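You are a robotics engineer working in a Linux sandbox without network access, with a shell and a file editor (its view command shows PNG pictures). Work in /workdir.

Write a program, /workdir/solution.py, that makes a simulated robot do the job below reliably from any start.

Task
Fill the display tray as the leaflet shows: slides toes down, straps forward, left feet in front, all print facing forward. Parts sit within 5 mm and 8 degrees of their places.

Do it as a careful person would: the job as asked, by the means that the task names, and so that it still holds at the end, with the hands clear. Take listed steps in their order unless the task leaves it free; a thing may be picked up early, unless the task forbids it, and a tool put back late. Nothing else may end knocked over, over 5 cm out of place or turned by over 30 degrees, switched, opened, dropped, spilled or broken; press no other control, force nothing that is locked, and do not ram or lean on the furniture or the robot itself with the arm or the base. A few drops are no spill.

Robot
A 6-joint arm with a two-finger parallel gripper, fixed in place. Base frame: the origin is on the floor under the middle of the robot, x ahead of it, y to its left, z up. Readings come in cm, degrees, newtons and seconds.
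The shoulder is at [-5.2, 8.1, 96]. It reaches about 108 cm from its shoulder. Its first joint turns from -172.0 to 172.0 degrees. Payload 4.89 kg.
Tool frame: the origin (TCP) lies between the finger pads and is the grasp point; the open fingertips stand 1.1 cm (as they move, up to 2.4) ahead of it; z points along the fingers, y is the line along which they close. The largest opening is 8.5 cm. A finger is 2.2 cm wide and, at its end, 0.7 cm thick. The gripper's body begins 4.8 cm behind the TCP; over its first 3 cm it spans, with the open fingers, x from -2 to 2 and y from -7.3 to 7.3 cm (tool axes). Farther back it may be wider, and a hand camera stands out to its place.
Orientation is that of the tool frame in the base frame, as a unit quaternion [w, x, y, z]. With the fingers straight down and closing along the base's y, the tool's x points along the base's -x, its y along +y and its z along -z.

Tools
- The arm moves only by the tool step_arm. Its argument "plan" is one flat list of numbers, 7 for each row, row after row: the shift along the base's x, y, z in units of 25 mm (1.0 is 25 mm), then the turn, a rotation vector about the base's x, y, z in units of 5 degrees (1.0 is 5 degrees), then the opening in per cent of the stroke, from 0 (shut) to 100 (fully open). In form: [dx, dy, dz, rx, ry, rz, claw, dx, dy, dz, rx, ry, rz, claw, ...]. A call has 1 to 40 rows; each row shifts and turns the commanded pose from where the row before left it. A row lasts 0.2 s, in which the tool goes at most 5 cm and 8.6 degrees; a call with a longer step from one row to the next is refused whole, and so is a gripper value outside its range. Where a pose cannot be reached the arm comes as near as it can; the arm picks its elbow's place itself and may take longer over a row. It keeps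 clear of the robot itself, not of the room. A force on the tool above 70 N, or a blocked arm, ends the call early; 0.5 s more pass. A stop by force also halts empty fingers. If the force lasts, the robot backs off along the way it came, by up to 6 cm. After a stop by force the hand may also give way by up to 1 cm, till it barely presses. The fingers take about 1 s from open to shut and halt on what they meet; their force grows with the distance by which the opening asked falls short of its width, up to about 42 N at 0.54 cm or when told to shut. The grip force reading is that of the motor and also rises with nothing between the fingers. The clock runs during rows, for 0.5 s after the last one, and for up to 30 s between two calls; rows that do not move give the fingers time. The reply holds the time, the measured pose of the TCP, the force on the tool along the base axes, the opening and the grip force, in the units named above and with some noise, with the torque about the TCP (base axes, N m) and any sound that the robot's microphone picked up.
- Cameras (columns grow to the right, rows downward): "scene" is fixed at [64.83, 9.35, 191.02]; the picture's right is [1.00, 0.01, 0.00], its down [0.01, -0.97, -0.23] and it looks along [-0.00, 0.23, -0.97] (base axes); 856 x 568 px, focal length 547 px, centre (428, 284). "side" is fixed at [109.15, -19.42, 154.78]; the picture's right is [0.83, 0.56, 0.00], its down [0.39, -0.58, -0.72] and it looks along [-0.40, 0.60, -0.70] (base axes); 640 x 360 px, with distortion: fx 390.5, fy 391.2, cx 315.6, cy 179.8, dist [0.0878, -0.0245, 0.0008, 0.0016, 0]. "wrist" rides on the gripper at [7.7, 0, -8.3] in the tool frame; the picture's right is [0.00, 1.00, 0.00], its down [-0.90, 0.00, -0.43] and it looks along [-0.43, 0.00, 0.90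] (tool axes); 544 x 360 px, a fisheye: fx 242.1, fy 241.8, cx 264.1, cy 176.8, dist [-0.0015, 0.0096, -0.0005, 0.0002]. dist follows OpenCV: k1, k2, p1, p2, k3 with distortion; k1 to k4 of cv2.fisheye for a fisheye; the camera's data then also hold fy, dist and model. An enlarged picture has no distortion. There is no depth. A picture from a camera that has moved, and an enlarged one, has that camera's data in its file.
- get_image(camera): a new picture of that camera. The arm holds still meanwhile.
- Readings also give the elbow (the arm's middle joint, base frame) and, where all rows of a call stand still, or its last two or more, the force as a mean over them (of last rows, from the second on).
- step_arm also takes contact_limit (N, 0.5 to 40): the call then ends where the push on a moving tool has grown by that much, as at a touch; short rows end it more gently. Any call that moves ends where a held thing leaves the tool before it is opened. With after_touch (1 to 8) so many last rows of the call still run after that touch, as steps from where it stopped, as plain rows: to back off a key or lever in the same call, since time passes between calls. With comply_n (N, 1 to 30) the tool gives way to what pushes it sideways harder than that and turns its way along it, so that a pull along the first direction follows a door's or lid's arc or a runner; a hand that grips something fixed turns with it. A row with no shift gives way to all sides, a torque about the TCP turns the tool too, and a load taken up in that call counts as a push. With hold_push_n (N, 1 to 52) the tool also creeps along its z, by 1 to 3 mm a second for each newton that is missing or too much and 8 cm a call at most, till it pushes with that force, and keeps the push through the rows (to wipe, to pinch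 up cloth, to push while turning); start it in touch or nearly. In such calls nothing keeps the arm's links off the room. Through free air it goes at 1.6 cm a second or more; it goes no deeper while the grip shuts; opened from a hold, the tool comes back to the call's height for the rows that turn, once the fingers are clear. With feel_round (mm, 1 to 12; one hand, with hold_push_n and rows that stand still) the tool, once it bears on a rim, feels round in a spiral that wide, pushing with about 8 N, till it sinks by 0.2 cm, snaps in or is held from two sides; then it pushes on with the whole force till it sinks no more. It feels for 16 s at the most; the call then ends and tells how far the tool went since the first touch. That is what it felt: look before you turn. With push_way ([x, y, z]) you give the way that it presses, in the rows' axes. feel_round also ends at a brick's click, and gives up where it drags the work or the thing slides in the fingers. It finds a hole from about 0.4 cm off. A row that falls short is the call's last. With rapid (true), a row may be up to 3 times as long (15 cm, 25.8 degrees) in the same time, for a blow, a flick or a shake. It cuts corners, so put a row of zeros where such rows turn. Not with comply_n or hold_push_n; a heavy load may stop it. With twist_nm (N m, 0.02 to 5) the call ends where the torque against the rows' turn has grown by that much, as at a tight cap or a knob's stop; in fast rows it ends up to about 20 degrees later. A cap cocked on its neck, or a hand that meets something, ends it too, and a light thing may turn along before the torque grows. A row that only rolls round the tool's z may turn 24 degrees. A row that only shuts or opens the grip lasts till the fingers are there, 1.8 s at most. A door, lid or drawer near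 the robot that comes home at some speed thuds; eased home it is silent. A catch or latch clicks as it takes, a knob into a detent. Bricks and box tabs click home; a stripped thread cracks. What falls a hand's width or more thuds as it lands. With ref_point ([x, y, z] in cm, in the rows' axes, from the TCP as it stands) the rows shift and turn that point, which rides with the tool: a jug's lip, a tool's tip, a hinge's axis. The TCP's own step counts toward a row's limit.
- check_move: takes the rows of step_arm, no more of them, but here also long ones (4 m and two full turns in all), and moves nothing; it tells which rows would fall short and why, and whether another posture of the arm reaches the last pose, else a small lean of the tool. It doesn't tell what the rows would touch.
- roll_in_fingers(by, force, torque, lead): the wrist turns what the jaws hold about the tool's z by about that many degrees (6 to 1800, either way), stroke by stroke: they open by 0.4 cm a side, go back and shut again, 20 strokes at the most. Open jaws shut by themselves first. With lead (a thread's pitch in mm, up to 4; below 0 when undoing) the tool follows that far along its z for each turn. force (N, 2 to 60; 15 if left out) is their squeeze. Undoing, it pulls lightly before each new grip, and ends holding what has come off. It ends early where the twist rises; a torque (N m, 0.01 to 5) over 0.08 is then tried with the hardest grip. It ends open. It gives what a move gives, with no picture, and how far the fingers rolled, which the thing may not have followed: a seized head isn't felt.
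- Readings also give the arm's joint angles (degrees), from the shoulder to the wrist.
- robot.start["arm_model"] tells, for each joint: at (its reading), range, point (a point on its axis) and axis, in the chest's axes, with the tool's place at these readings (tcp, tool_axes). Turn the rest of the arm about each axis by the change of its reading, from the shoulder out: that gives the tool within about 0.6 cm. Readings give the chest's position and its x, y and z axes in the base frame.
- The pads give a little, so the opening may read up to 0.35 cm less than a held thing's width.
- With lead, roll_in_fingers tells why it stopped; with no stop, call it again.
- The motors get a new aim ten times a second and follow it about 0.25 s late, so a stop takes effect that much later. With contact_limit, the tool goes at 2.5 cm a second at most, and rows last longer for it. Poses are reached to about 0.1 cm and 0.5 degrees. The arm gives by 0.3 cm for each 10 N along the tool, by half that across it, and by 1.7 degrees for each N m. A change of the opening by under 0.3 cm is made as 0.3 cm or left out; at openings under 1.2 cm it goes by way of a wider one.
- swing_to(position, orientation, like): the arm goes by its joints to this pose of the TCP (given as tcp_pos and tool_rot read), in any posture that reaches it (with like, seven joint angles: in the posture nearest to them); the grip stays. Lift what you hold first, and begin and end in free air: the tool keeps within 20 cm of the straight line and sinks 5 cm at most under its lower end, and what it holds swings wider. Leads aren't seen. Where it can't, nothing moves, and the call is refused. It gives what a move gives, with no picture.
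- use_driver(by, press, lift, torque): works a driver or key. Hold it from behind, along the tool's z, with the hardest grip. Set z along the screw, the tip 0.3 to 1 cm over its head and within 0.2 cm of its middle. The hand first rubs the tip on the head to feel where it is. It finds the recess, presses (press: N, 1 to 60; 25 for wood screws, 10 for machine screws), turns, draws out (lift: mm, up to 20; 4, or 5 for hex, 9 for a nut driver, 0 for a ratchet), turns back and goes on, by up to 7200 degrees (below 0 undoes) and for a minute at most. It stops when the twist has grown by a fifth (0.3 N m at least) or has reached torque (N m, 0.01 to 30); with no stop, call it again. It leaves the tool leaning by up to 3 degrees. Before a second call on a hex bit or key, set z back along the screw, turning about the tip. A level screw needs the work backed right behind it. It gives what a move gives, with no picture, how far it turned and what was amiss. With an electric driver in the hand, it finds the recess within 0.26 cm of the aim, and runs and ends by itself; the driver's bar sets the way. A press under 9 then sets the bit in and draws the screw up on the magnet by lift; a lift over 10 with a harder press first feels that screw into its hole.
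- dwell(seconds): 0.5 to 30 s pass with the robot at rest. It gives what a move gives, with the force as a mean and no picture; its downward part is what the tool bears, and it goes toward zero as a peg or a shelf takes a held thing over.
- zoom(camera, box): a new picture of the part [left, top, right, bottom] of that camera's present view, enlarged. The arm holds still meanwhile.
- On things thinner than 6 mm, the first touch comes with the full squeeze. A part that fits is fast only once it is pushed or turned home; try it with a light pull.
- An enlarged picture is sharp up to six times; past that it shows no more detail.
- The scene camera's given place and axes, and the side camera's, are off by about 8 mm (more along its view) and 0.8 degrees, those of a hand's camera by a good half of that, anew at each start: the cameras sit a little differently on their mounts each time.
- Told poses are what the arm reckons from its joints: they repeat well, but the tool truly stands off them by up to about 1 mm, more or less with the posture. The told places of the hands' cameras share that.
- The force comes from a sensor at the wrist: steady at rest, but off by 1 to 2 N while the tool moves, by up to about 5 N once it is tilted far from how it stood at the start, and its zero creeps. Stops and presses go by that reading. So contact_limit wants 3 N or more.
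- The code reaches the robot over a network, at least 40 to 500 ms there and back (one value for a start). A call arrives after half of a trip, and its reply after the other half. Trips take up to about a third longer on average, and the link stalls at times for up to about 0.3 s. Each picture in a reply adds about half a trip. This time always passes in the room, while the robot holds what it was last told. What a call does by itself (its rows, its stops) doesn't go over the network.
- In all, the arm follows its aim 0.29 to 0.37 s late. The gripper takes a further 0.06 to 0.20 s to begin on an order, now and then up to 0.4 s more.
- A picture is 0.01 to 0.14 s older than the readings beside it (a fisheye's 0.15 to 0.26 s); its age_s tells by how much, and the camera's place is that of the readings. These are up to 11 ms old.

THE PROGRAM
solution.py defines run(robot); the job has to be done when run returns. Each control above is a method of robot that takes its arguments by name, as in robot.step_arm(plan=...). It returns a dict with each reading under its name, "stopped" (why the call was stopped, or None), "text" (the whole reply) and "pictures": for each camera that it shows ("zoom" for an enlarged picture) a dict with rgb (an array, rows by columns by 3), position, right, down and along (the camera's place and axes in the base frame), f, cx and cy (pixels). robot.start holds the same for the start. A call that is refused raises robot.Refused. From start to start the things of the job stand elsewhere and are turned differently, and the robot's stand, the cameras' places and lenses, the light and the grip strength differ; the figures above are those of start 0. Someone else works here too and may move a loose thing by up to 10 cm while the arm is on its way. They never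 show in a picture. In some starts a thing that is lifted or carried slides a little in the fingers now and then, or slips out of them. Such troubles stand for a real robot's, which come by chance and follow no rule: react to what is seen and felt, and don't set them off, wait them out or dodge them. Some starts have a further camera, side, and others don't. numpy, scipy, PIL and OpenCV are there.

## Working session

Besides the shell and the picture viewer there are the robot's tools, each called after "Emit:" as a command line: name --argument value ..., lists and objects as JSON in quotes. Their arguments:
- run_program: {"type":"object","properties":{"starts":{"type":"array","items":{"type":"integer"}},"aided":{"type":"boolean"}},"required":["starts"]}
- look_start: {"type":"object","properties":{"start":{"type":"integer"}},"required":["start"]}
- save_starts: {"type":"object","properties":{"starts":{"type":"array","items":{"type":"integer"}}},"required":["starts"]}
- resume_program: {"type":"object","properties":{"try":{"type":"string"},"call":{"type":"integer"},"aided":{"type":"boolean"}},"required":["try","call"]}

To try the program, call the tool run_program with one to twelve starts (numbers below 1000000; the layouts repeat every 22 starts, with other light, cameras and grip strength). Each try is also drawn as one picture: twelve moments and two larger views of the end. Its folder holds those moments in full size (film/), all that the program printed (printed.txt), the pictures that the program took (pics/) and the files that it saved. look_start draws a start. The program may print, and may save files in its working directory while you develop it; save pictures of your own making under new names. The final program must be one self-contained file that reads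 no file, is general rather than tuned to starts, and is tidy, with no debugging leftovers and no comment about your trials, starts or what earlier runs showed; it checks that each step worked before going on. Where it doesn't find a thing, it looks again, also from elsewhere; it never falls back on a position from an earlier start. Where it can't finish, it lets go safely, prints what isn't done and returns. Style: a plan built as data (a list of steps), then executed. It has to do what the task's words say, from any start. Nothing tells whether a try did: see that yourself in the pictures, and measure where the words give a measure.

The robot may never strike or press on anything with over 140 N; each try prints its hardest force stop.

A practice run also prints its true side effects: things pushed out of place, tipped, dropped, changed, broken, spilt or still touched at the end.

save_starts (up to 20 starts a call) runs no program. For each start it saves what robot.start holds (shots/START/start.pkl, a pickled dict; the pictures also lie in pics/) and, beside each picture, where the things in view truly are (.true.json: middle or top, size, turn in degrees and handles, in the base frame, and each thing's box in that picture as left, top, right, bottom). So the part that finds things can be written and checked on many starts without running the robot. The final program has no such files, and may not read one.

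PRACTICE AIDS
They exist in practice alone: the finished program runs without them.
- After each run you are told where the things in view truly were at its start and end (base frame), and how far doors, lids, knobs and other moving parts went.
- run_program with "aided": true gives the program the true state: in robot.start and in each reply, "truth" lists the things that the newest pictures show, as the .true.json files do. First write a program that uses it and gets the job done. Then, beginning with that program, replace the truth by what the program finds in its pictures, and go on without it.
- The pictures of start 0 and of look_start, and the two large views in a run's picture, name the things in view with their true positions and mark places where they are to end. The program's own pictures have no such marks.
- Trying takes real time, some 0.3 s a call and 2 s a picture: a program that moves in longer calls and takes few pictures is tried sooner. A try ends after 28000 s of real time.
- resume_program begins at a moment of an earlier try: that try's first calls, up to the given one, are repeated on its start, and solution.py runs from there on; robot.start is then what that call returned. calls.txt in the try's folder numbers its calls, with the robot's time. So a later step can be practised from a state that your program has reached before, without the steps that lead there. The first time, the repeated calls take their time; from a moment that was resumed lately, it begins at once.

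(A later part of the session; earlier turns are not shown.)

```bash
cd /workdir && wc -l src/*.py dev/*.py && cat src/a_core.py src/b_vision.py
```

```text
   238 src/a_core.py
   250 src/b_vision.py
   171 src/c_things.py
   118 src/d_cell.py
   374 src/e_parts.py
   136 src/f_slides.py
   143 src/g_job.py
    37 dev/arm2.py
    78 dev/base.py
    28 dev/col.py
    17 dev/col2.py
    25 dev/col3.py
    45 dev/collect.py
     7 dev/ds.py
    22 dev/e1.py
    77 dev/fit0.py
    13 dev/jam1.py
    26 dev/lib.py
    12 dev/mont.py
    23 dev/rv.py
    17 dev/strap1.py
    27 dev/t1.py
    17 dev/t10.py
    19 dev/t11.py
    13 dev/t12.py
    18 dev/t13.py
     8 dev/t2.py
    19 dev/t3.py
    33 dev/t4.py
    21 dev/t5.py
    19 dev/t6.py
    18 dev/t7.py
    22 dev/t8.py
    26 dev/t9.py
    83 dev/wrap.py
     9 dev/zm.py
  2209 total
"""Fill the display tray as the leaflet shows.

The job is the list PLAN at the end of this file. Each step finds its part with the cameras, takes
it, puts it in its place and looks whether it sits there.
Lengths are in cm, angles in degrees, and poses are 4 x 4 matrices in the base frame.
"""
from dataclasses import dataclass, field
from itertools import product

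import cv2
import numpy as np
from numpy.linalg import inv, norm
from scipy.ndimage import map_coordinates
from scipy.spatial.transform import Rotation


class Trouble(Exception):
    """Something did not go as planned."""


# ---------------------------------------------------------------------------------------- poses

X, Y, Z = np.eye(3)


def unit(v):
    return v / np.maximum(norm(v, axis=-1, keepdims=True), 1e-9)


def frame(origin, axes):
    pose = np.eye(4)
    pose[:3, :3], pose[:3, 3] = axes, origin
    return pose


def shift(x=0.0, y=0.0, z=0.0):
    return frame((x, y, z), np.eye(3))


def turn(axis, angle):
    return frame((0, 0, 0), cv2.Rodrigues(np.radians(angle) * np.asarray(axis, float))[0])


def nudge(six):
    """The pose given by a shift and a rotation vector."""
    return shift(*six[:3]) @ turn(six[3:6], 1)


def rotation_vector(pose):
    return Rotation.from_matrix(pose[:3, :3]).as_rotvec(degrees=True)


def apply(pose, points):
    return np.asarray(points, float) @ pose[:3, :3].T + pose[:3, 3]


def at(pose):
    return pose[:3, 3]


def bearing(v):
    return np.degrees(np.arctan2(v[1], v[0]))


def heading(angle):
    return turn(Z, angle)[:3, 0]


def corners(low, high):
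    return np.array(list(product(*zip(low, high))), float)


def span(low, high, step):
    return np.linspace(low, high, int(np.ceil((high - low) / step - 1e-6)) + 1)


def grid(*ranges):
    return np.stack(np.meshgrid(*ranges, indexing="ij"), -1).reshape(-1, len(ranges)).astype(float)


# ------------------------------------------------------------------------------------------ arm

SHOULDER = np.array([6.0, 0.0, 96.0])            # where the first two axes cross
UPPER_ARM, FOREARM, SIDE_STEP, WRIST, HAND = 42.5, 39.2, 13.4, 10.0, 24.21
JOINT_RANGE = np.array([(-168, 168), (-93, 110), (0, 161), (-63, 270), (20, 160), (-173, 173)])
STROKE = 8.51
DOWN = turn(Y, 180)                              # fingers down, closing along y, camera toward -x
CAMERA = np.array([7.7, 0.0, -8.26])             # in the tool frame
CAMERA_TILT = 25.5


def solve_arm(tool):
    """Joint angles for a tool pose, the reach to spare, and the points along the arm."""
    along = tool[:3, 2]
    wrist = at(tool) - HAND * along - SHOULDER
    q1 = bearing(wrist) - np.degrees(np.arcsin(min(1, SIDE_STEP / norm(wrist[:2]))))
    out, side = heading(q1), heading(q1 + 90)
    link = unit(np.cross(along, side))
    knuckle = wrist - WRIST * link
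    ahead, up = knuckle @ out, knuckle[2]
    stretch = np.hypot(ahead, up)
    q3 = np.arccos(np.clip((stretch**2 - UPPER_ARM**2 - FOREARM**2) / (2 * UPPER_ARM * FOREARM), -1, 1))
    q2 = np.arctan2(ahead, up) - np.arctan2(FOREARM * np.sin(q3), UPPER_ARM + FOREARM * np.cos(q3))
    q4 = q2 + q3 - np.arctan2(-link[2], link @ out)
    q5 = np.arccos(along @ side)
    q6 = np.arctan2(np.cross(tool[:3, 0], link) @ along, -link @ tool[:3, 0])
    elbow = UPPER_ARM * (np.sin(q2) * out + np.cos(q2) * Z)
    chain = [elbow, knuckle - (SIDE_STEP - 0.7) * side, knuckle + side, knuckle, wrist, wrist + 10 * along]
    return np.r_[q1, np.degrees([q2, q3, q4, q5, q6])], UPPER_ARM + FOREARM - stretch, SHOULDER + chain


def tool_axes(q):
    return (turn(Z, q[0]) @ turn(Y, q[1] + q[2] - q[3]) @ turn(X, 90 - q[4]) @ DOWN @ turn(Z, q[5]))[:3, :3]


def reachable(tool, spare=0.5):
    q, left, _ = solve_arm(tool)
    return left >= spare and bool(np.all((q >= JOINT_RANGE[:, 0]) & (q <= JOINT_RANGE[:, 1])))


def outward(point):
    return unit((point - SHOULDER) * (1, 1, 0))


def drawn_in(tool, spare=1.0):
    """The pose, moved toward the robot as far as the reach asks."""
    for _ in range(8):
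        lack = spare - solve_arm(tool)[1]
        if lack <= 0:
            break
        tool = shift(*outward(at(tool)) * -(lack + 0.05)) @ tool
    return tool


def fingertip(gap):
    """How far the fingertips stand ahead of the TCP at this opening."""
    return np.sqrt(5.75**2 - (gap / 2 - 0.57) ** 2) - 3.3


def hand_balls(gap):
    """Balls (x, y, z, radius) in the tool frame that cover the gripper and its camera."""
    tip, pad = fingertip(gap), gap / 2
    finger = [(x, pad + 0.35, tip - 0.35, 0.35) for x in (-0.8, 0, 0.8)]
    finger += [(x, pad + 0.6, tip - back, 0.65) for x in (-0.5, 0.5) for back in (1.5, 2.8)]
    finger += [(0, pad + 1.2, tip - 4.2, 1.3), (0, pad + 1.8, tip - 5.6, 1.5)]
    finger += [(x, y, -6.6, 1.6) for x in (-0.5, 0.5) for y in (1.2, 3.3, 4.7 + gap / 9)]
    body = [(0, 0, -9.5, 4.0), (0, 0, -13, 4.2), (4.5, 0, -11.5, 2.2), (8.3, 0, -9.7, 2.7)]
    return np.vstack([finger, np.array(finger) * (1, -1, 1, 1), body])


def distance_to(points, boxes):
    """Each point's distance from the nearest of the boxes (pose, low, high); below 0 inside one."""
    poses, low, high = (np.array(column) for column in zip(*boxes))
    local = (points - poses[:, None, :3, 3]) @ poses[:, :3, :3]
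    excess = np.maximum(low[:, None] - local, local - high[:, None])
    return np.min(norm(np.maximum(excess, 0), axis=2) + np.minimum(excess.max(2), 0), axis=0)


def clearance(tool, balls, boxes):
    """The least distance to the boxes from the arm and from balls that ride on the tool."""
    chain = solve_arm(tool)[2]
    links = np.linspace(chain[:-1], chain[1:], 6).reshape(-1, 3)
    radii = np.r_[balls[:, 3], np.full(len(links), 5.0)]
    return np.min(distance_to(np.vstack([apply(tool, balls[:, :3]), links]), boxes) - radii)


def straight(start, goal, step=4.0, angle=6.0):
    """Poses along the straight line, the goal included."""
    rotation = rotation_vector(goal @ inv(start))
    count = int(max(1, np.ceil(norm(at(goal) - at(start)) / step), np.ceil(norm(rotation) / angle)))
    return [frame(at(start) + t * (at(goal) - at(start)), (turn(rotation, t) @ start)[:3, :3])
            for t in np.arange(1, count + 1) / count]


def sweep_round(start, goal):
    """Poses along an arc round the robot, on which the wrist's joints turn evenly."""
    def polar(tool):
        offset = at(tool) - SHOULDER
        return np.r_[bearing(offset), norm(offset[:2]), offset[2], solve_arm(tool)[0]]

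    a, b = polar(start), polar(goal)
    change = abs(b - a)
    turning = change[3] + abs((b - a)[4:7] @ (1, 1, -1)) + change[7] + change[8]
    count = int(max(1, change[0] / 3, norm(change[1:3]) / 3.5, turning / 8) + 1)
    stations = np.linspace(a, b, count + 1)[1:-1]
    return [drawn_in(frame(SHOULDER + s[1] * heading(s[0]) + s[2] * Z, tool_axes(s[3:]))) for s in stations] + [goal]


class Arm:
    """Moves the tool and keeps the newest readings."""

    def __init__(self, robot):
        self.robot = robot
        self._read(robot.start)
        self.aim = self.pose
        self.gap = min(self.width, STROKE)

    def _read(self, reply):
        w, x, y, z = reply["tool_rot"]
        self.pose = frame(reply["tcp_pos"], Rotation.from_quat([x, y, z, w]).as_matrix())
        self.width = reply["width"]
        self.force = np.array(reply.get("mean force", reply["wrist_force"]), float)
        self.stopped = reply["stopped"]

    def follow(self, poses, rest=0, touch=None):
        """Go through the poses. Returns False if a touch, or anything else, ended the move early."""
        rows, last = [], self.aim
        for pose in poses:
            for part in straight(last, pose, 4.8, 8.4):
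                rows.append((np.r_[(at(part) - at(last)) / 2.5, rotation_vector(part @ inv(last)) / 5], part))
                last = part
        rows += [(np.zeros(6), last)] * rest
        options = {"contact_limit": float(touch)} if touch else {}
        for first in range(0, len(rows), 40):
            batch = rows[first:first + 40]
            plan = [float(value) for row, _ in batch for value in (*row, 100 * self.gap / STROKE)]
            self._read(self.robot.step_arm(plan=plan, **options))
            self.aim = batch[-1][1]
            if self.stopped or norm(at(self.pose) - at(self.aim)) > 0.6:
                self.aim = self.pose
                return False
        return True

    def move(self, goal, step=3.0, rest=0, touch=None):
        return self.follow(straight(self.aim, goal, step), rest, touch)

    def settle(self, goal):
        """Go to a pose close by, and take out the error that the readings show."""
        self.move(goal, rest=2)
        for _ in range(3):
            if norm(at(self.pose) - at(goal)) < 0.035 and norm(rotation_vector(goal @ inv(self.pose))) < 0.25:
                break
            self.move(goal @ inv(self.pose) @ self.aim, rest=2)

    def grip(self, gap):
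        self.gap = float(np.clip(gap, 0, STROKE))
        self.follow([], rest=3)
        return self.width


# --------------------------------------------------------------------------------------- vision

# Limits of sqrt(red) - sqrt(green) and of sqrt(blue) - sqrt(green), with the wood as white balance.
COLOURS = {
    "blue": [(-9, -0.4, 0.6, 9)], "pink": [(1.3, 4.0, -0.6, 1.05)], "green": [(-9, -0.2, -9, -1.1)],
    "orange": [(2.15, 4.4, -9, -1.8), (0.6, 4.4, -9, -2.85)], "purple": [(0.25, 2.1, 1.05, 9)],
    "red": [(3.7, 12, -2.3, 1.0)], "wood": [(0.65, 2.35, -2.9, -0.95)], "grey": [(-0.45, 0.95, -1.2, 0.45)],
}
WOOD_TINT = np.array([0.27, 0.0, -0.40])         # log of red, green and blue over green


@dataclass
class Camera:
    """What is learnt about a camera: the error of its mount, and its white balance."""
    error: np.ndarray = field(default_factory=lambda: np.zeros(6))
    gain: np.ndarray = field(default_factory=lambda: np.ones(3, np.float32))

    def balance(self, views):
        pixels = np.log(np.vstack([view.rgb[::3, ::3].reshape(-1, 3) for view in views]) + 4)
        tint = pixels - pixels[:, [1]]
        wood = tint[np.all(abs(tint - WOOD_TINT) < (0.2, 1, 0.22), axis=1)]
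        if len(wood) > 500:
            self.gain = np.exp(WOOD_TINT - np.median(wood, axis=0)).astype(np.float32)


class View:
    """An undistorted picture with its camera's pose. A picture from the hand also has the tool's."""

    def __init__(self, picture, camera, tool=None, gap=None):
        self.rgb = cv2.GaussianBlur(picture["rgb"].astype(np.float32), (0, 0), 0.7)
        self.focal, self.centre = picture["f"], np.array([picture["cx"], picture["cy"]]) - 0.5
        axes = Rotation.from_matrix(np.array([picture[k] for k in ("right", "down", "along")]).T).as_matrix()
        self.told = frame(picture["position"] if tool is None else apply(tool, CAMERA), axes)
        self.camera, self.tool, self._channels = camera, tool, {}
        self.free = np.ones(self.rgb.shape[:2], np.uint8)
        if tool is not None:
            self._mask_hand(gap)

    @property
    def pose(self):
        return self.told @ nudge(self.camera.error)

    def pixels(self, local):
        """Where points, given in the camera's frame, lie in the picture."""
        return self.focal * local[..., :2] / np.maximum(local[..., 2:], 0.5) + self.centre

    def _mask_hand(self, gap):
        tip, pad = fingertip(gap), gap / 2
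        finger = [corners((-1.1, pad, tip - 3.8), (1.1, pad + 0.9, tip)),
                  np.vstack([corners((-1.4, pad + 0.2, tip - 3.2), (1.4, pad + 1.7, tip - 3.2)),
                             corners((-2, min(pad, 1), -6), (2, 6.6, -6))])]
        for part in finger + [part * (1, -1, 1) for part in finger] + [corners((-3, -4.5, -8), (3, 4.5, -4.4))]:
            shape = self.pixels(apply(inv(self.pose) @ self.tool, part))
            cv2.fillConvexPoly(self.free, cv2.convexHull(np.round(shape).astype(np.int32)), 0)

    def channel(self, name):
        """A picture of one quality: how well a colour is met, brightness, thin bright lines or all hues."""
        if name not in self._channels:
            root = np.sqrt(self.rgb * self.camera.gain)
            red, green, blue = np.moveaxis(root, 2, 0)
            if name in COLOURS:
                a, b = red - green, blue - green
                inside = [np.min([a - a0, a1 - a, b - b0, b1 - b], axis=0) for a0, a1, b0, b1 in COLOURS[name]]
                image = np.clip(0.5 + np.max(inside, axis=0) / 0.7, 0, 1)
            elif name == "bright":
                image = root.mean(2) / 1.5
            elif name == "rim":
                image = np.maximum(blue - 0.7 * red, 1.5) / 1.2
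            elif name == "line":
                size = 2 * int(0.5 * self.focal / (at(self.pose)[2] - TABLE - 8)) + 3
                hill = cv2.morphologyEx(self.channel("bright"), cv2.MORPH_TOPHAT, np.ones((size, size)))
                image = np.tanh(2.5 * hill) * self.channel("wood")
            else:
                image = np.dstack([root.mean(2) / 1.5, (red - green) / 1.5, (blue - green) / 1.5])
            self._channels[name] = np.ascontiguousarray(image, np.float32)
        return self._channels[name]

    def sample(self, name, points):
        """The channel at points of the room; NaN where they are out of sight."""
        where = self.pixels(apply(inv(self.pose), points))[:, ::-1].T
        values = map_coordinates(self.channel(name), where, order=1)
        return np.where(map_coordinates(self.free, where, order=0) > 0, values, np.nan)

    def flattened(self, image, plane, half, step):
        """The image laid onto a plane, as a square map round the plane's origin, with rows along y."""
        local = inv(self.pose) @ plane @ shift(-half * step, -half * step)
        lens = np.array([[self.focal, 0, self.centre[0]], [0, self.focal, self.centre[1]], [0, 0, 1]])
        mapping = lens @ np.c_[local[:3, :2] * step, at(local)]
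        size = 2 * half + 1
        flat = cv2.warpPerspective(image, mapping, (size, size), flags=cv2.INTER_LINEAR | cv2.WARP_INVERSE_MAP)
        return flat * (np.add.outer(np.arange(size) * mapping[2, 1], np.arange(size) * mapping[2, 0]) > -mapping[2, 2])


def seen_share(views, name, points):
    """The mean of a channel over the points that the views show; 0 if they show none."""
    values = np.concatenate([view.sample(name, points) for view in views])
    return float(np.nanmean(values)) if np.isfinite(values).any() else 0.0


def plan_view(views, name, plane, half, step):
    """The mean of the views' channel on a plane, and how many of them show each spot."""
    total = sum(view.flattened(view.channel(name) * view.free, plane, half, step) for view in views)
    count = sum(view.flattened(view.free.astype(np.float32), plane, half, step) for view in views)
    return total / np.maximum(count, 1), count


def scan(views, pattern, centre, radius, yaws, step, count=1):
    """The best (score, pose) on the table for a pattern of level patches.

    A patch is (channel, height, x0, x1, y0, y1, weight), and adds its weighted mean to the score.
    """
    inner = int(radius / step)
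    half = inner + int(max(np.hypot(max(map(abs, p[2:4])), max(map(abs, p[4:6]))) for p in pattern) / step) + 2
    maps = {key: plan_view(views, key[0], shift(centre[0], centre[1], TABLE + key[1]), half, step)[0]
            for key in {patch[:2] for patch in pattern}}
    found = []
    for yaw in yaws:
        spin = cv2.getRotationMatrix2D((half, half), float(yaw), 1)
        sums = {key: cv2.integral(cv2.warpAffine(image, spin, image.shape), sdepth=cv2.CV_32F)
                for key, image in maps.items()}
        score = np.zeros((2 * inner + 1,) * 2, np.float32)
        for patch in pattern:
            x0, x1, y0, y1 = (half - inner + round(v / step) + k for v, k in zip(patch[2:6], (0, 1, 0, 1)))
            a, b, c, d = (sums[patch[:2]][y:y + len(score), x:x + len(score)] for y in (y0, y1) for x in (x0, x1))
            score += (d - b - c + a) * (patch[6] / ((x1 - x0) * (y1 - y0)))
        for _ in range(count):
            _, best, _, spot = cv2.minMaxLoc(score)
            offset = (np.array(spot) - inner) * step
            found.append((best, shift(centre[0], centre[1], TABLE) @ turn(Z, yaw) @ shift(*offset)))
            cv2.circle(score, spot, int(3 / step), -9, -1)
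    kept = []
    for best, pose in sorted(found, key=lambda item: -item[0]):
        if all(norm(at(pose) - at(other)) > 3 for _, other in kept):
            kept.append((best, pose))
    return kept[:count]


def edge(start, end, out, step=0.4):
    """Marks along a straight edge: rows of a point, the edge's way and the way out of the thing."""
    start, end = np.array(start, float), np.array(end, float)
    count = max(2, round(norm(end - start) / step))
    points = start + (np.arange(count)[:, None] + 0.5) / count * (end - start)
    return np.c_[points, np.tile(np.r_[unit(end - start), out], (count, 1))]


def strip(start, end, across, width=0.3, step=0.4):
    """Marks along both sides of a narrow face."""
    return np.vstack([edge(start + side * across * width / 2, end + side * across * width / 2, side * across, step)
                      for side in (-1, 1)])


def outline(parts, eye, step=0.3):
    """Marks along the outline of a union of convex parts, as seen from eye."""
    ahead = unit(np.vstack(parts).mean(0) - eye)
    first = unit(np.cross(ahead, np.eye(3)[np.argmin(abs(ahead))]))
    axes = np.c_[first, np.cross(ahead, first), ahead]

    def flat(points):
        local = (points - eye) @ axes
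        return local[:, :2] / np.maximum(local[:, 2:], 0.5)

    rings = [part[cv2.convexHull(flat(part).astype(np.float32), returnPoints=False)[:, 0]] for part in parts]
    marks = []
    for ring in rings:
        sides = np.roll(ring, -1, 0) - ring
        ends = np.cumsum(norm(np.cross(sides, unit(ring - eye)), axis=1))
        starts, along = np.r_[0, ends[:-1]], np.arange(step / 2, ends[-1], step)
        k = np.searchsorted(ends, along)
        points = ring[k] + sides[k] * ((along - starts[k]) / (ends[k] - starts[k]))[:, None]
        out = unit(np.cross(sides[k], points - eye))
        probes, clear = flat(points + 0.05 * out), np.ones(len(k), bool)
        for other in rings:
            shape = flat(other)
            way, offset = np.roll(shape, -1, 0) - shape, probes[:, None] - shape
            clear &= np.any(way[:, 0] * offset[..., 1] - way[:, 1] * offset[..., 0] < 0, axis=1)
        marks.append(np.c_[points, unit(sides[k]), out][clear])
    return np.vstack(marks)


def find_edges(view, name, local, marks, reach):
    """Look across each mark for a drop of the channel (for "hues": any change) within reach.

    Returns, for the marks in sight, their points, the edges' pixels, the normals, the pixels per cm
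    and whether an edge was found.
    """
    points = apply(local, marks[:, :3])
    spot = view.pixels(points)
    way = unit(view.pixels(points + 0.02 * marks[:, 3:6] @ local[:3, :3].T) - spot)
    normal = way[:, ::-1] * (-1, 1)
    outer = view.pixels(points + 0.02 * marks[:, 6:9] @ local[:3, :3].T) - spot
    normal *= np.where(np.sum(outer * normal, axis=1, keepdims=True) < 0, -1, 1)
    shown = (points[:, 2] > 3) & (map_coordinates(view.free, spot[:, ::-1].T, order=0) > 0)
    points, spot, way, normal = points[shown], spot[shown], way[shown], normal[shown]
    scale = view.focal / points[:, 2]
    if not len(points):
        return marks[shown, :3], spot, normal, scale, scale > 0
    ticks = np.arange(-12, 13)
    pitch = np.maximum(reach * scale, 2.5) / 9
    lines = (spot[:, None] + (pitch[:, None] * ticks)[..., None] * normal[:, None]).astype(np.float32)
    profile = sum(cv2.remap(view.channel(name), lines + np.float32(k * way[:, None]), None, cv2.INTER_LINEAR,
                            borderMode=cv2.BORDER_REPLICATE) for k in (-2, -1, 0, 1, 2)) / 5
    drop = profile[:, :-4] - profile[:, 4:]
    drop = norm(drop, axis=2) if drop.ndim == 3 else drop
    peak = (drop[:, 1:-1] >= drop[:, :-2]) & (drop[:, 1:-1] > drop[:, 2:])
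    k = np.argmax(np.sqrt(np.maximum(drop[:, 1:-1], 0)) * peak * np.exp(-0.5 * (ticks[3:-3] / 8) ** 2), axis=1)
    before, top, after = (drop[np.arange(len(k)), k + j] for j in range(3))
    offset = ticks[3:-3][k] + np.clip(0.5 * (before - after) / np.minimum(before - 2 * top + after, -1e-6), -1, 1)
    found = peak[np.arange(len(k)), k] & (top > 0.1)
    return marks[shown, :3], spot + (offset * pitch)[:, None] * normal, normal, scale, found


def adjust(views, cues, placing, spread, reaches):
    """Vary numbers, from 0 and within their spread, till a model's edges lie on those in the views.

    placing(numbers, view) gives the model's pose in the camera's frame, and cues(eye) its pairs of
    channel and marks. Returns the numbers, and the share of the marks that then lie on an edge.
    """
    spread = np.array(spread, float)
    numbers, loose = np.zeros(len(spread)), np.flatnonzero(spread)
    for reach in reaches:
        groups = []
        for view in views:
            local = placing(numbers, view)
            rows = [find_edges(view, name, local, marks, reach) for name, marks in cues(at(inv(local)))]
            groups.append([np.concatenate(column) for column in zip(*rows)])
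        scale, found = (np.concatenate([group[k] for group in groups]) for k in (3, 4))

        def misses(values):
            return np.concatenate([np.sum((view.pixels(apply(placing(values, view), points)) - edges) * normal, axis=1)
                                   for view, (points, edges, normal, _, _) in zip(views, groups)])

        miss = misses(numbers)
        slope = np.array([(misses(numbers + 1e-3 * np.eye(len(spread))[k]) - miss) / 1e-3 for k in loose]).T
        width, change = np.maximum(0.45 * reach * scale, 1.0), np.zeros(len(loose))
        for _ in range(4):
            weight = found / (1 + ((miss + slope @ change) / width) ** 2) ** 2 / (2 * width) ** 2
            stiffness = slope.T @ (slope * weight[:, None]) + np.diag(spread[loose] ** -2)
            change = -np.linalg.solve(stiffness, slope.T @ (weight * miss) + numbers[loose] / spread[loose] ** 2)
        numbers[loose] += change
    close = found & (abs(miss + slope @ change) < np.maximum(0.08 * scale, 1.0))
    return numbers, close.sum() / max(len(close), 30)


def fit(views, cues, pose, spread, reaches=(0.8, 0.5, 0.3, 0.2, 0.12, 0.12), held=False):
    """Refine the pose of a thing, in the room or (held) in the tool's frame. Also gives the share that fits."""
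    start = {view: inv(view.pose) @ (view.tool @ pose if held else pose) for view in views}
    numbers, share = adjust(views, cues, lambda values, view: start[view] @ nudge(values), spread, reaches)
    return pose @ nudge(numbers), share
```

```bash
cd /workdir && cat src/c_things.py src/d_cell.py
```

```text
# --------------------------------------------------------------------------------------- things

TABLE = 74.0
ON_TABLE = (3, 3, 0, 0, 0, 15)                   # spread of a pose that only slides and turns

# The tray's origin lies on the table under its middle, with x to the right and y to the rear.
TRAY_X, TRAY_Y, WALL, RIM, BACK_RIM, FLOOR = 13.75, 6.1, 0.3, 10.1, 11.3, 0.4
TRAY_PARTS = [corners((-TRAY_X, -TRAY_Y, 0), (TRAY_X, TRAY_Y, RIM)),
              corners((WALL - TRAY_X, TRAY_Y - WALL, 0), (TRAY_X - WALL, TRAY_Y, BACK_RIM))]
TRAY_RIM = np.vstack(
    [strip(np.array([-13, y, z]), np.array([13, y, z]), Y) for y, z in ((-5.95, RIM), (5.25, RIM), (5.95, BACK_RIM))]
    + [strip(np.array([x, -5.6, RIM]), np.array([x, 4.9, RIM]), X, step=0.25) for x in (-13.6, 13.6)])
TRAY_PATTERN = [("blue", RIM, -13.5, 13.5, -5.9, 5.9, 0.5), ("blue", 1, -13.5, 13.5, -5.9, 5.9, 0.5)]
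TRAY_PATTERN += [("blue", z, *side, -0.1) for z in (1, RIM) for side in
                 ((-15.5, -14.2, -6, 6), (14.2, 15.5, -6, 6), (-13, 13, -8, -6.6), (-13, 13, 7.2, 8.5))]


def tray_outline(eye):
    return [("blue", outline(TRAY_PARTS, eye, 0.5))]


def tray_rim(eye):
    return [("rim", TRAY_RIM)]


# A slide's origin lies under its middle, with y toward the toe. Rows of a right sole: y, left and right side.
SOLE = np.array([(-7.43, -0.4, 0.4), (-7.2, -1.1, 1.05), (-6.9, -1.55, 1.5), (-6.5, -1.85, 1.8), (-6, -2.05, 2.0),
                 (-5, -2.2, 2.17), (-3, -2.2, 2.2), (-1.3, -2.33, 2.33), (0, -2.55, 2.5), (2, -2.9, 2.78),
                 (3.5, -2.97, 2.8), (5, -2.9, 2.6), (6, -2.62, 2.22), (6.5, -2.35, 1.9), (7, -1.85, 1.4),
                 (7.28, -1.35, 0.9), (7.45, -0.65, 0.25)])


def slide_parts(foot):
    """The heel, the forefoot and the strap as convex parts."""
    rim = np.vstack([SOLE[:, [2, 0]], SOLE[::-1, [1, 0]]])
    inward = unit(np.roll(rim, -1, 0) - np.roll(rim, 1, 0))[:, ::-1] * (-1, 1)
    spring = 0.055 * np.maximum(rim[:, 1] - 4.3, 0) ** 2
    rings = np.array([np.c_[rim + inset * inward, z + spring] for z, inset in
                      ((0.05, 0.6), (0.45, 0.22), (0.9, 0.02), (1.35, 0), (1.7, 0.13), (1.95, 0.4))])
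    arc = np.radians(np.arange(0, 181, 15))
    rise = np.sin(arc) ** 0.8
    strap = np.vstack([np.c_[x + half * np.cos(arc), y + lean * rise, 1.6 + (top - 1.6) * rise] for x, half, y, lean, top in
                       ((0, 2.38, -1.3, 0.45, 4.72), (-0.08, 2.78, 4.1, -0.35, 3.55))])
    parts = [rings[:, rim[:, 1] <= -3].reshape(-1, 3), rings[:, abs(rim[:, 1] + 2) < 1.1].reshape(-1, 3),
             rings[:, rim[:, 1] > -2].reshape(-1, 3), strap]
    return [part * (1 if foot == "right" else -1, 1, 1) for part in parts]


SLIDE_PARTS = {foot: slide_parts(foot) for foot in ("left", "right")}


def slide_pattern(colour):
    inside = [(-1.8, 1.8, -7, -1.5, 0.45), (-2.4, 2.4, -1.5, 6.5, 0.55)]
    outside = [(-3.6, -2.8, -7, -2), (2.8, 3.6, -7, -2), (-4.4, -3.6, 0, 7), (3.6, 4.4, 0, 7), (-2, 2, -9, -8),
               (-2, 2, 8, 9)]
    return [(colour, 1.7, *patch) for patch in inside] + [(colour, 1.7, *patch, -0.12) for patch in outside]


def slide_cues(colour, foot):
    return lambda eye: [(colour, outline(SLIDE_PARTS[foot], eye))]


def read_foot(view, pose):
    """How well the print on a slide's heel matches each of the two words."""
    def sharpened(image):
        return image - cv2.GaussianBlur(image, (0, 0), 4)

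    heel = sharpened(view.flattened(view.channel("bright"), pose @ shift(0, -5.8, 1.4), 50, 0.04)[::-1])
    match = {}
    for foot, size in (("left", (56, 16)), ("right", (57, 13))):
        word = cv2.putText(np.zeros((120, 500), np.uint8), foot.upper(), (20, 100), cv2.FONT_HERSHEY_SIMPLEX, 3, 255, 11)
        x, y, w, h = cv2.boundingRect(word)
        word = cv2.resize(word[y:y + h, x:x + w].astype(np.float32), size, interpolation=cv2.INTER_AREA)
        word = -cv2.GaussianBlur(np.pad(word, ((1, 1), (0, 0))), (0, 0), 0.8)[:, 7:-7]
        match[foot] = cv2.matchTemplate(heel[32:70, 18:83], sharpened(word), cv2.TM_CCOEFF_NORMED).max()
    return match


# Cards, clips and the star stand upright: the origin is the middle of the top edge, x runs along it
# and the print faces -y.
LONG, SHORT, HEADER = 13.4, 5.4, 13.3            # half lengths
DIVIDER_HEIGHT, HEADER_HEIGHT, STAND = 9.5, 16.55, 0.5
COLUMN, RACK_PITCH, DIVIDER_Y = 6.8, 3.5, -0.35


def card_ends(half, eye, top, bottom):
    """Marks along the upright edges of a card, between two heights."""
    marks = outline([corners((-half, -0.15, bottom), (half, 0.15, top))], eye, 0.15)
    return marks[(marks[:, 2] > bottom + 0.01) & (abs(marks[:, 0]) > half - 0.01)]


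def divider_cues(half, depth=7.0):
    top = strip(-X * (half - 0.2), X * (half - 0.2), Y)

    def cues(eye):
        marks = [card_ends(half, eye, 0, -depth)]
        if half == LONG and abs(eye[1]) > 6:
            marks += [strip(np.array([x, 0, -1.0]), np.array([x, 0, -3.5]), X, 0.34, 0.3) for x in (-COLUMN, 0, COLUMN)]
        return [("bright", top), ("hues", np.vstack(marks))]
    return cues


def divider_pattern(half, rows=(0,)):
    height, share = STAND + DIVIDER_HEIGHT, 1 / len(rows)
    patches = [(-half, half, -0.1, 0.1, 1), (-half, half, -0.7, -0.4, -0.5), (-half, half, 0.4, 0.7, -0.5),
               (-half - 2, -half - 0.4, -0.1, 0.1, -0.15), (half + 0.4, half + 2, -0.1, 0.1, -0.15)]
    return [("line", height, x0, x1, y + y0, y + y1, weight * share) for y in rows for x0, x1, y0, y1, weight in patches]


HEADER_PATTERN = [("red", 14.2, -6, 6, -0.3, 0.3, 1.2), ("blue", 5.5, -12.5, 12.5, -0.3, 0.3, 0.2),
                  ("blue", 7.2, -12.5, 12.5, -0.3, 0.3, 0.3)]
HEADER_PATTERN += [("grey", z, -12.5, 12.5, -0.2, 0.2, 0.2) for z in (9.9, 12.3, 16.3)]
HEADER_PATTERN += [(name, z, x - 0.5, x + 0.5, -0.3, 0.3, weight) for side in (-1, 1) for name, z, x, weight in
                   (("blue", 7.2, side * 12.4, 0.1), ("blue", 7.2, side * 14, -0.1), ("red", 14.2, side * 8.3, -0.3))]


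def wave(height, swing, crest, period):
    x = np.arange(-12.8, 13, 0.4)
    points = np.c_[x, np.full_like(x, -0.15), height + swing * np.cos(2 * np.pi * (x - crest) / period)]
    way = unit(np.gradient(points, axis=0))
    return np.c_[points, way, np.cross(way, Y)]


HEADER_TOP = strip(-X * 11.8, X * 11.8, Y)
HEADER_WAVES = np.vstack([wave(-8.15, 0.4, 2.2, 8.87), wave(-9.7, 0.3, 5.0, 6.65)])
HEADER_LOGO = np.vstack([edge((-6.6, -0.15, -1.9), (-6.6, -0.15, -4), -X, 0.15),
                         edge((6.65, -0.15, -2.9), (6.65, -0.15, -4), X, 0.15)])


def header_cues(eye):
    sides = card_ends(HEADER, eye, -1.3, -10.5)
    cues = [("hues", np.vstack([HEADER_TOP, sides[sides[:, 2] < -1.4]]))]
    return cues + ([("hues", HEADER_WAVES), ("red", HEADER_LOGO)] if eye[1] < -4 else [])


# The origin of a clip, and of the star, is the top of the block that joins its legs.
CLIP_HALF, CLIP_BLOCK, CLIP_ON_RAIL, RAIL_PITCH, STAR_MIDDLE, STAR_RADIUS = 1.8, 0.4, 4.6, 5.5, 1.85, 2.25


def clip_body(half):
    return np.array([(x, y, z) for x in (-half, half) for y, z in ((-0.35, 0), (0.35, 0), (0.35, -2.2), (-0.35, -3))])


STAR_PARTS = [clip_body(1.0)] + [
    np.array([(r * np.sin(np.radians(a)), y, STAR_MIDDLE + r * np.cos(np.radians(a))) for y in (-0.15, 0.15)
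              for r, a in ((0, 0), (1.75, k - 18), (STAR_RADIUS, k), (1.75, k + 18))]) for k in range(0, 360, 36)]


def clip_cues(colour):
    parts = STAR_PARTS if colour == "red" else [clip_body(CLIP_HALF)]
    return lambda eye: [(colour, outline(parts, eye, 0.12))]


def clip_pattern(colour, top):
    half = 1.0 if colour == "red" else CLIP_HALF
    pattern = [(top - 0.3, 0.2 - half, half - 0.2, -0.2, 0.2, 0.5), (top - 2.4, 0.2 - half, half - 0.2, -0.4, -0.2, 0.5),
               (top - 4, -half, half, -0.9, -0.4, -0.3)]
    pattern += [(top - 1.5, x - 0.5, x + 0.5, -0.3, 0.1, -0.25) for x in (-half - 0.9, half + 0.9)]
    if colour == "red":
        pattern += [(top + 3.0, -1, 1, -0.1, 0.1, 0.3), (top + 0.8, -1.5, 1.5, -0.1, 0.1, 0.3)]
    pattern += [(top + (4.6 if colour == "red" else 0), -half, half, 0.9, 1.8, -0.3)]
    return [(colour, *patch) for patch in pattern]


# The leaflet, in the tray's frame.
COLUMNS = {"pink": -1.5 * COLUMN, "green": -0.5 * COLUMN, "orange": 0.5 * COLUMN, "purple": 1.5 * COLUMN}
SHORT_SIDES = {"left": -1, "middle": 0, "right": 1}
SOLE_Y = {"right": 4.85, "left": -0.75}          # where the soles stand: right feet behind, left feet in front
SLOT_Y, SLOT_FLOOR, STAR_X = 5.6, 5.6, 10.1


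# ------------------------------------------------------------------------------ moving and looking

class Thing:
    """Boxes that the arm keeps off. A thing stands on the table, or rides on another or on the arm."""

    def __init__(self, cell, *bounds):
        self.cell, self.bounds = cell, np.array(bounds, float)
        self.base = self.local = None
        cell.things.append(self)

    @property
    def pose(self):
        return self.local if self.base is None else self.base.pose @ self.local

    def locate(self, pose, base=None):
        self.base, self.local = base, pose if base is None else inv(base.pose) @ pose

    def points(self, step):
        return np.vstack([grid(*(span(a, b, step) for a, b in zip(*box))) for box in self.bounds])


class Cell:
    """The arm, its cameras and what is known to stand round it."""

    def __init__(self, robot):
        self.robot, self.arm = robot, Arm(robot)
        self.wrist, self.overhead = Camera(), Camera()
        self.things = []

    @property
    def held(self):
        return next((thing for thing in self.things if thing.base is self.arm), None)

    def obstacles(self, *but):
        return [(thing.pose, *box) for thing in self.things
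                if thing.local is not None and thing not in (self.held, *but) for box in thing.bounds]

    def balls(self, gap):
        """Balls that cover the hand and what it holds."""
        if not self.held:
            return hand_balls(gap)
        points = apply(self.held.local, self.held.points(3.0))
        return np.vstack([hand_balls(self.arm.width), np.c_[points, np.full(len(points), 0.3)]])

    def room(self, tool, gap, *but):
        """How far the empty hand and the arm are, at this pose, from all but the given things."""
        return clearance(tool, hand_balls(gap), self.obstacles(*but)) if reachable(tool) else -99

    def travel(self, goal, gap=STROKE):
        """Go to a pose over whatever stands in between. An empty hand opens to gap on the way."""
        arm = self.arm
        arm.gap = arm.gap if self.held else gap
        balls, start = self.balls(max(gap, min(arm.width, STROKE))), arm.aim
        boxes = self.obstacles() + [(shift(z=TABLE), np.array([-200, -200, -9]), np.array([200, 200, 0]))]
        wanted = min(3.0, clearance(start, balls, boxes), clearance(goal, balls, boxes)) - 0.1
        routes = []
        for level in range(0 if norm(at(goal) - at(start)) < 12 else 18, 50, 6):
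            up, down = ([pose] + [drawn_in(shift(z=rise) @ pose)
                                  for rise in span(0, max(0, TABLE + level - at(pose)[2]), 3.5)[1:]]
                        for pose in (start, goal))
            route = up[1:] + sweep_round(up[-1], down[-1]) + down[-2::-1]
            routes.append((min(clearance(pose, balls, boxes) for pose in route), route))
            if routes[-1][0] >= wanted:
                break
        self.go(max(routes, key=lambda item: item[0])[1], rest=2)

    def go(self, poses, rest=0):
        if not self.arm.follow(poses, rest):
            raise Trouble(f"the arm did not get through ({self.arm.stopped})")

    def rise(self, height, step=2.0):
        self.go([drawn_in(pose, 0.4) for pose in straight(self.arm.aim, shift(z=height) @ self.arm.aim, step)])

    def lower(self, goal, limit=5.0):
        """Go down to a pose, or till the hand meets something. Returns the height that is left."""
        self.arm.move(goal, step=0.5, touch=limit)
        return at(self.arm.pose)[2] - at(goal)[2]

    def snap(self, target, radius):
        """A picture from the hand of a point's surroundings."""
        local = apply(inv(self.arm.pose @ shift(*CAMERA) @ turn(Y, -CAMERA_TILT) @ turn(Z, 90)), target)
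        lens = self.robot.start["pictures"]["wrist"]
        size = np.array(lens["rgb"].shape[1::-1])
        half = np.clip(lens["f"] * np.arctan(radius / norm(local)), 45, size[1] / 2 - 1)
        spot = (lens["cx"], lens["cy"]) + lens["f"] * np.arctan2(norm(local[:2]), local[2]) * unit(local[:2])
        spot = np.clip(spot, half, size - half)
        reply = self.robot.zoom(camera="wrist", box=[float(v) for v in (*(spot - half), *(spot + half))])
        return View(reply["pictures"]["zoom"], self.wrist, self.arm.pose, self.arm.width)

    def look(self, target, azimuth, pitch, distance, radius, roll=0.0):
        """Point the hand's camera at a target along an azimuth, pitch away from straight down."""
        place = target + distance * apply(turn(Z, azimuth) @ turn(Y, -pitch), Z)
        for _ in range(60):
            ahead, back = unit(target - place), -heading(azimuth + roll)
            back = unit(back - ahead * (back @ ahead))
            tool = frame(place, np.c_[back, np.cross(ahead, back), ahead]) @ turn(Y, 13) @ shift(*-CAMERA)
            if solve_arm(tool)[1] < 1:
                place = place - outward(place)
            elif not reachable(tool):
                azimuth += 10 if solve_arm(tool)[0][5] > 0 else -10
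                place = place + outward(place)
            elif clearance(tool, self.balls(STROKE), self.obstacles()) < 3:
                place = place + 1.5 * Z
            else:
                self.travel(tool)
                return self.snap(target, radius)
        raise Trouble("there is no place to look from")

    def look_down(self, target, distance, radius):
        return self.look(target, bearing(outward(target)), 8, distance, radius)

    def look_overhead(self):
        rows, columns = self.robot.start["pictures"]["scene"]["rgb"].shape[:2]
        view = View(self.robot.zoom(camera="scene", box=[0, 0, columns, rows])["pictures"]["zoom"], self.overhead)
        self.overhead.balance([view])
        return view
```

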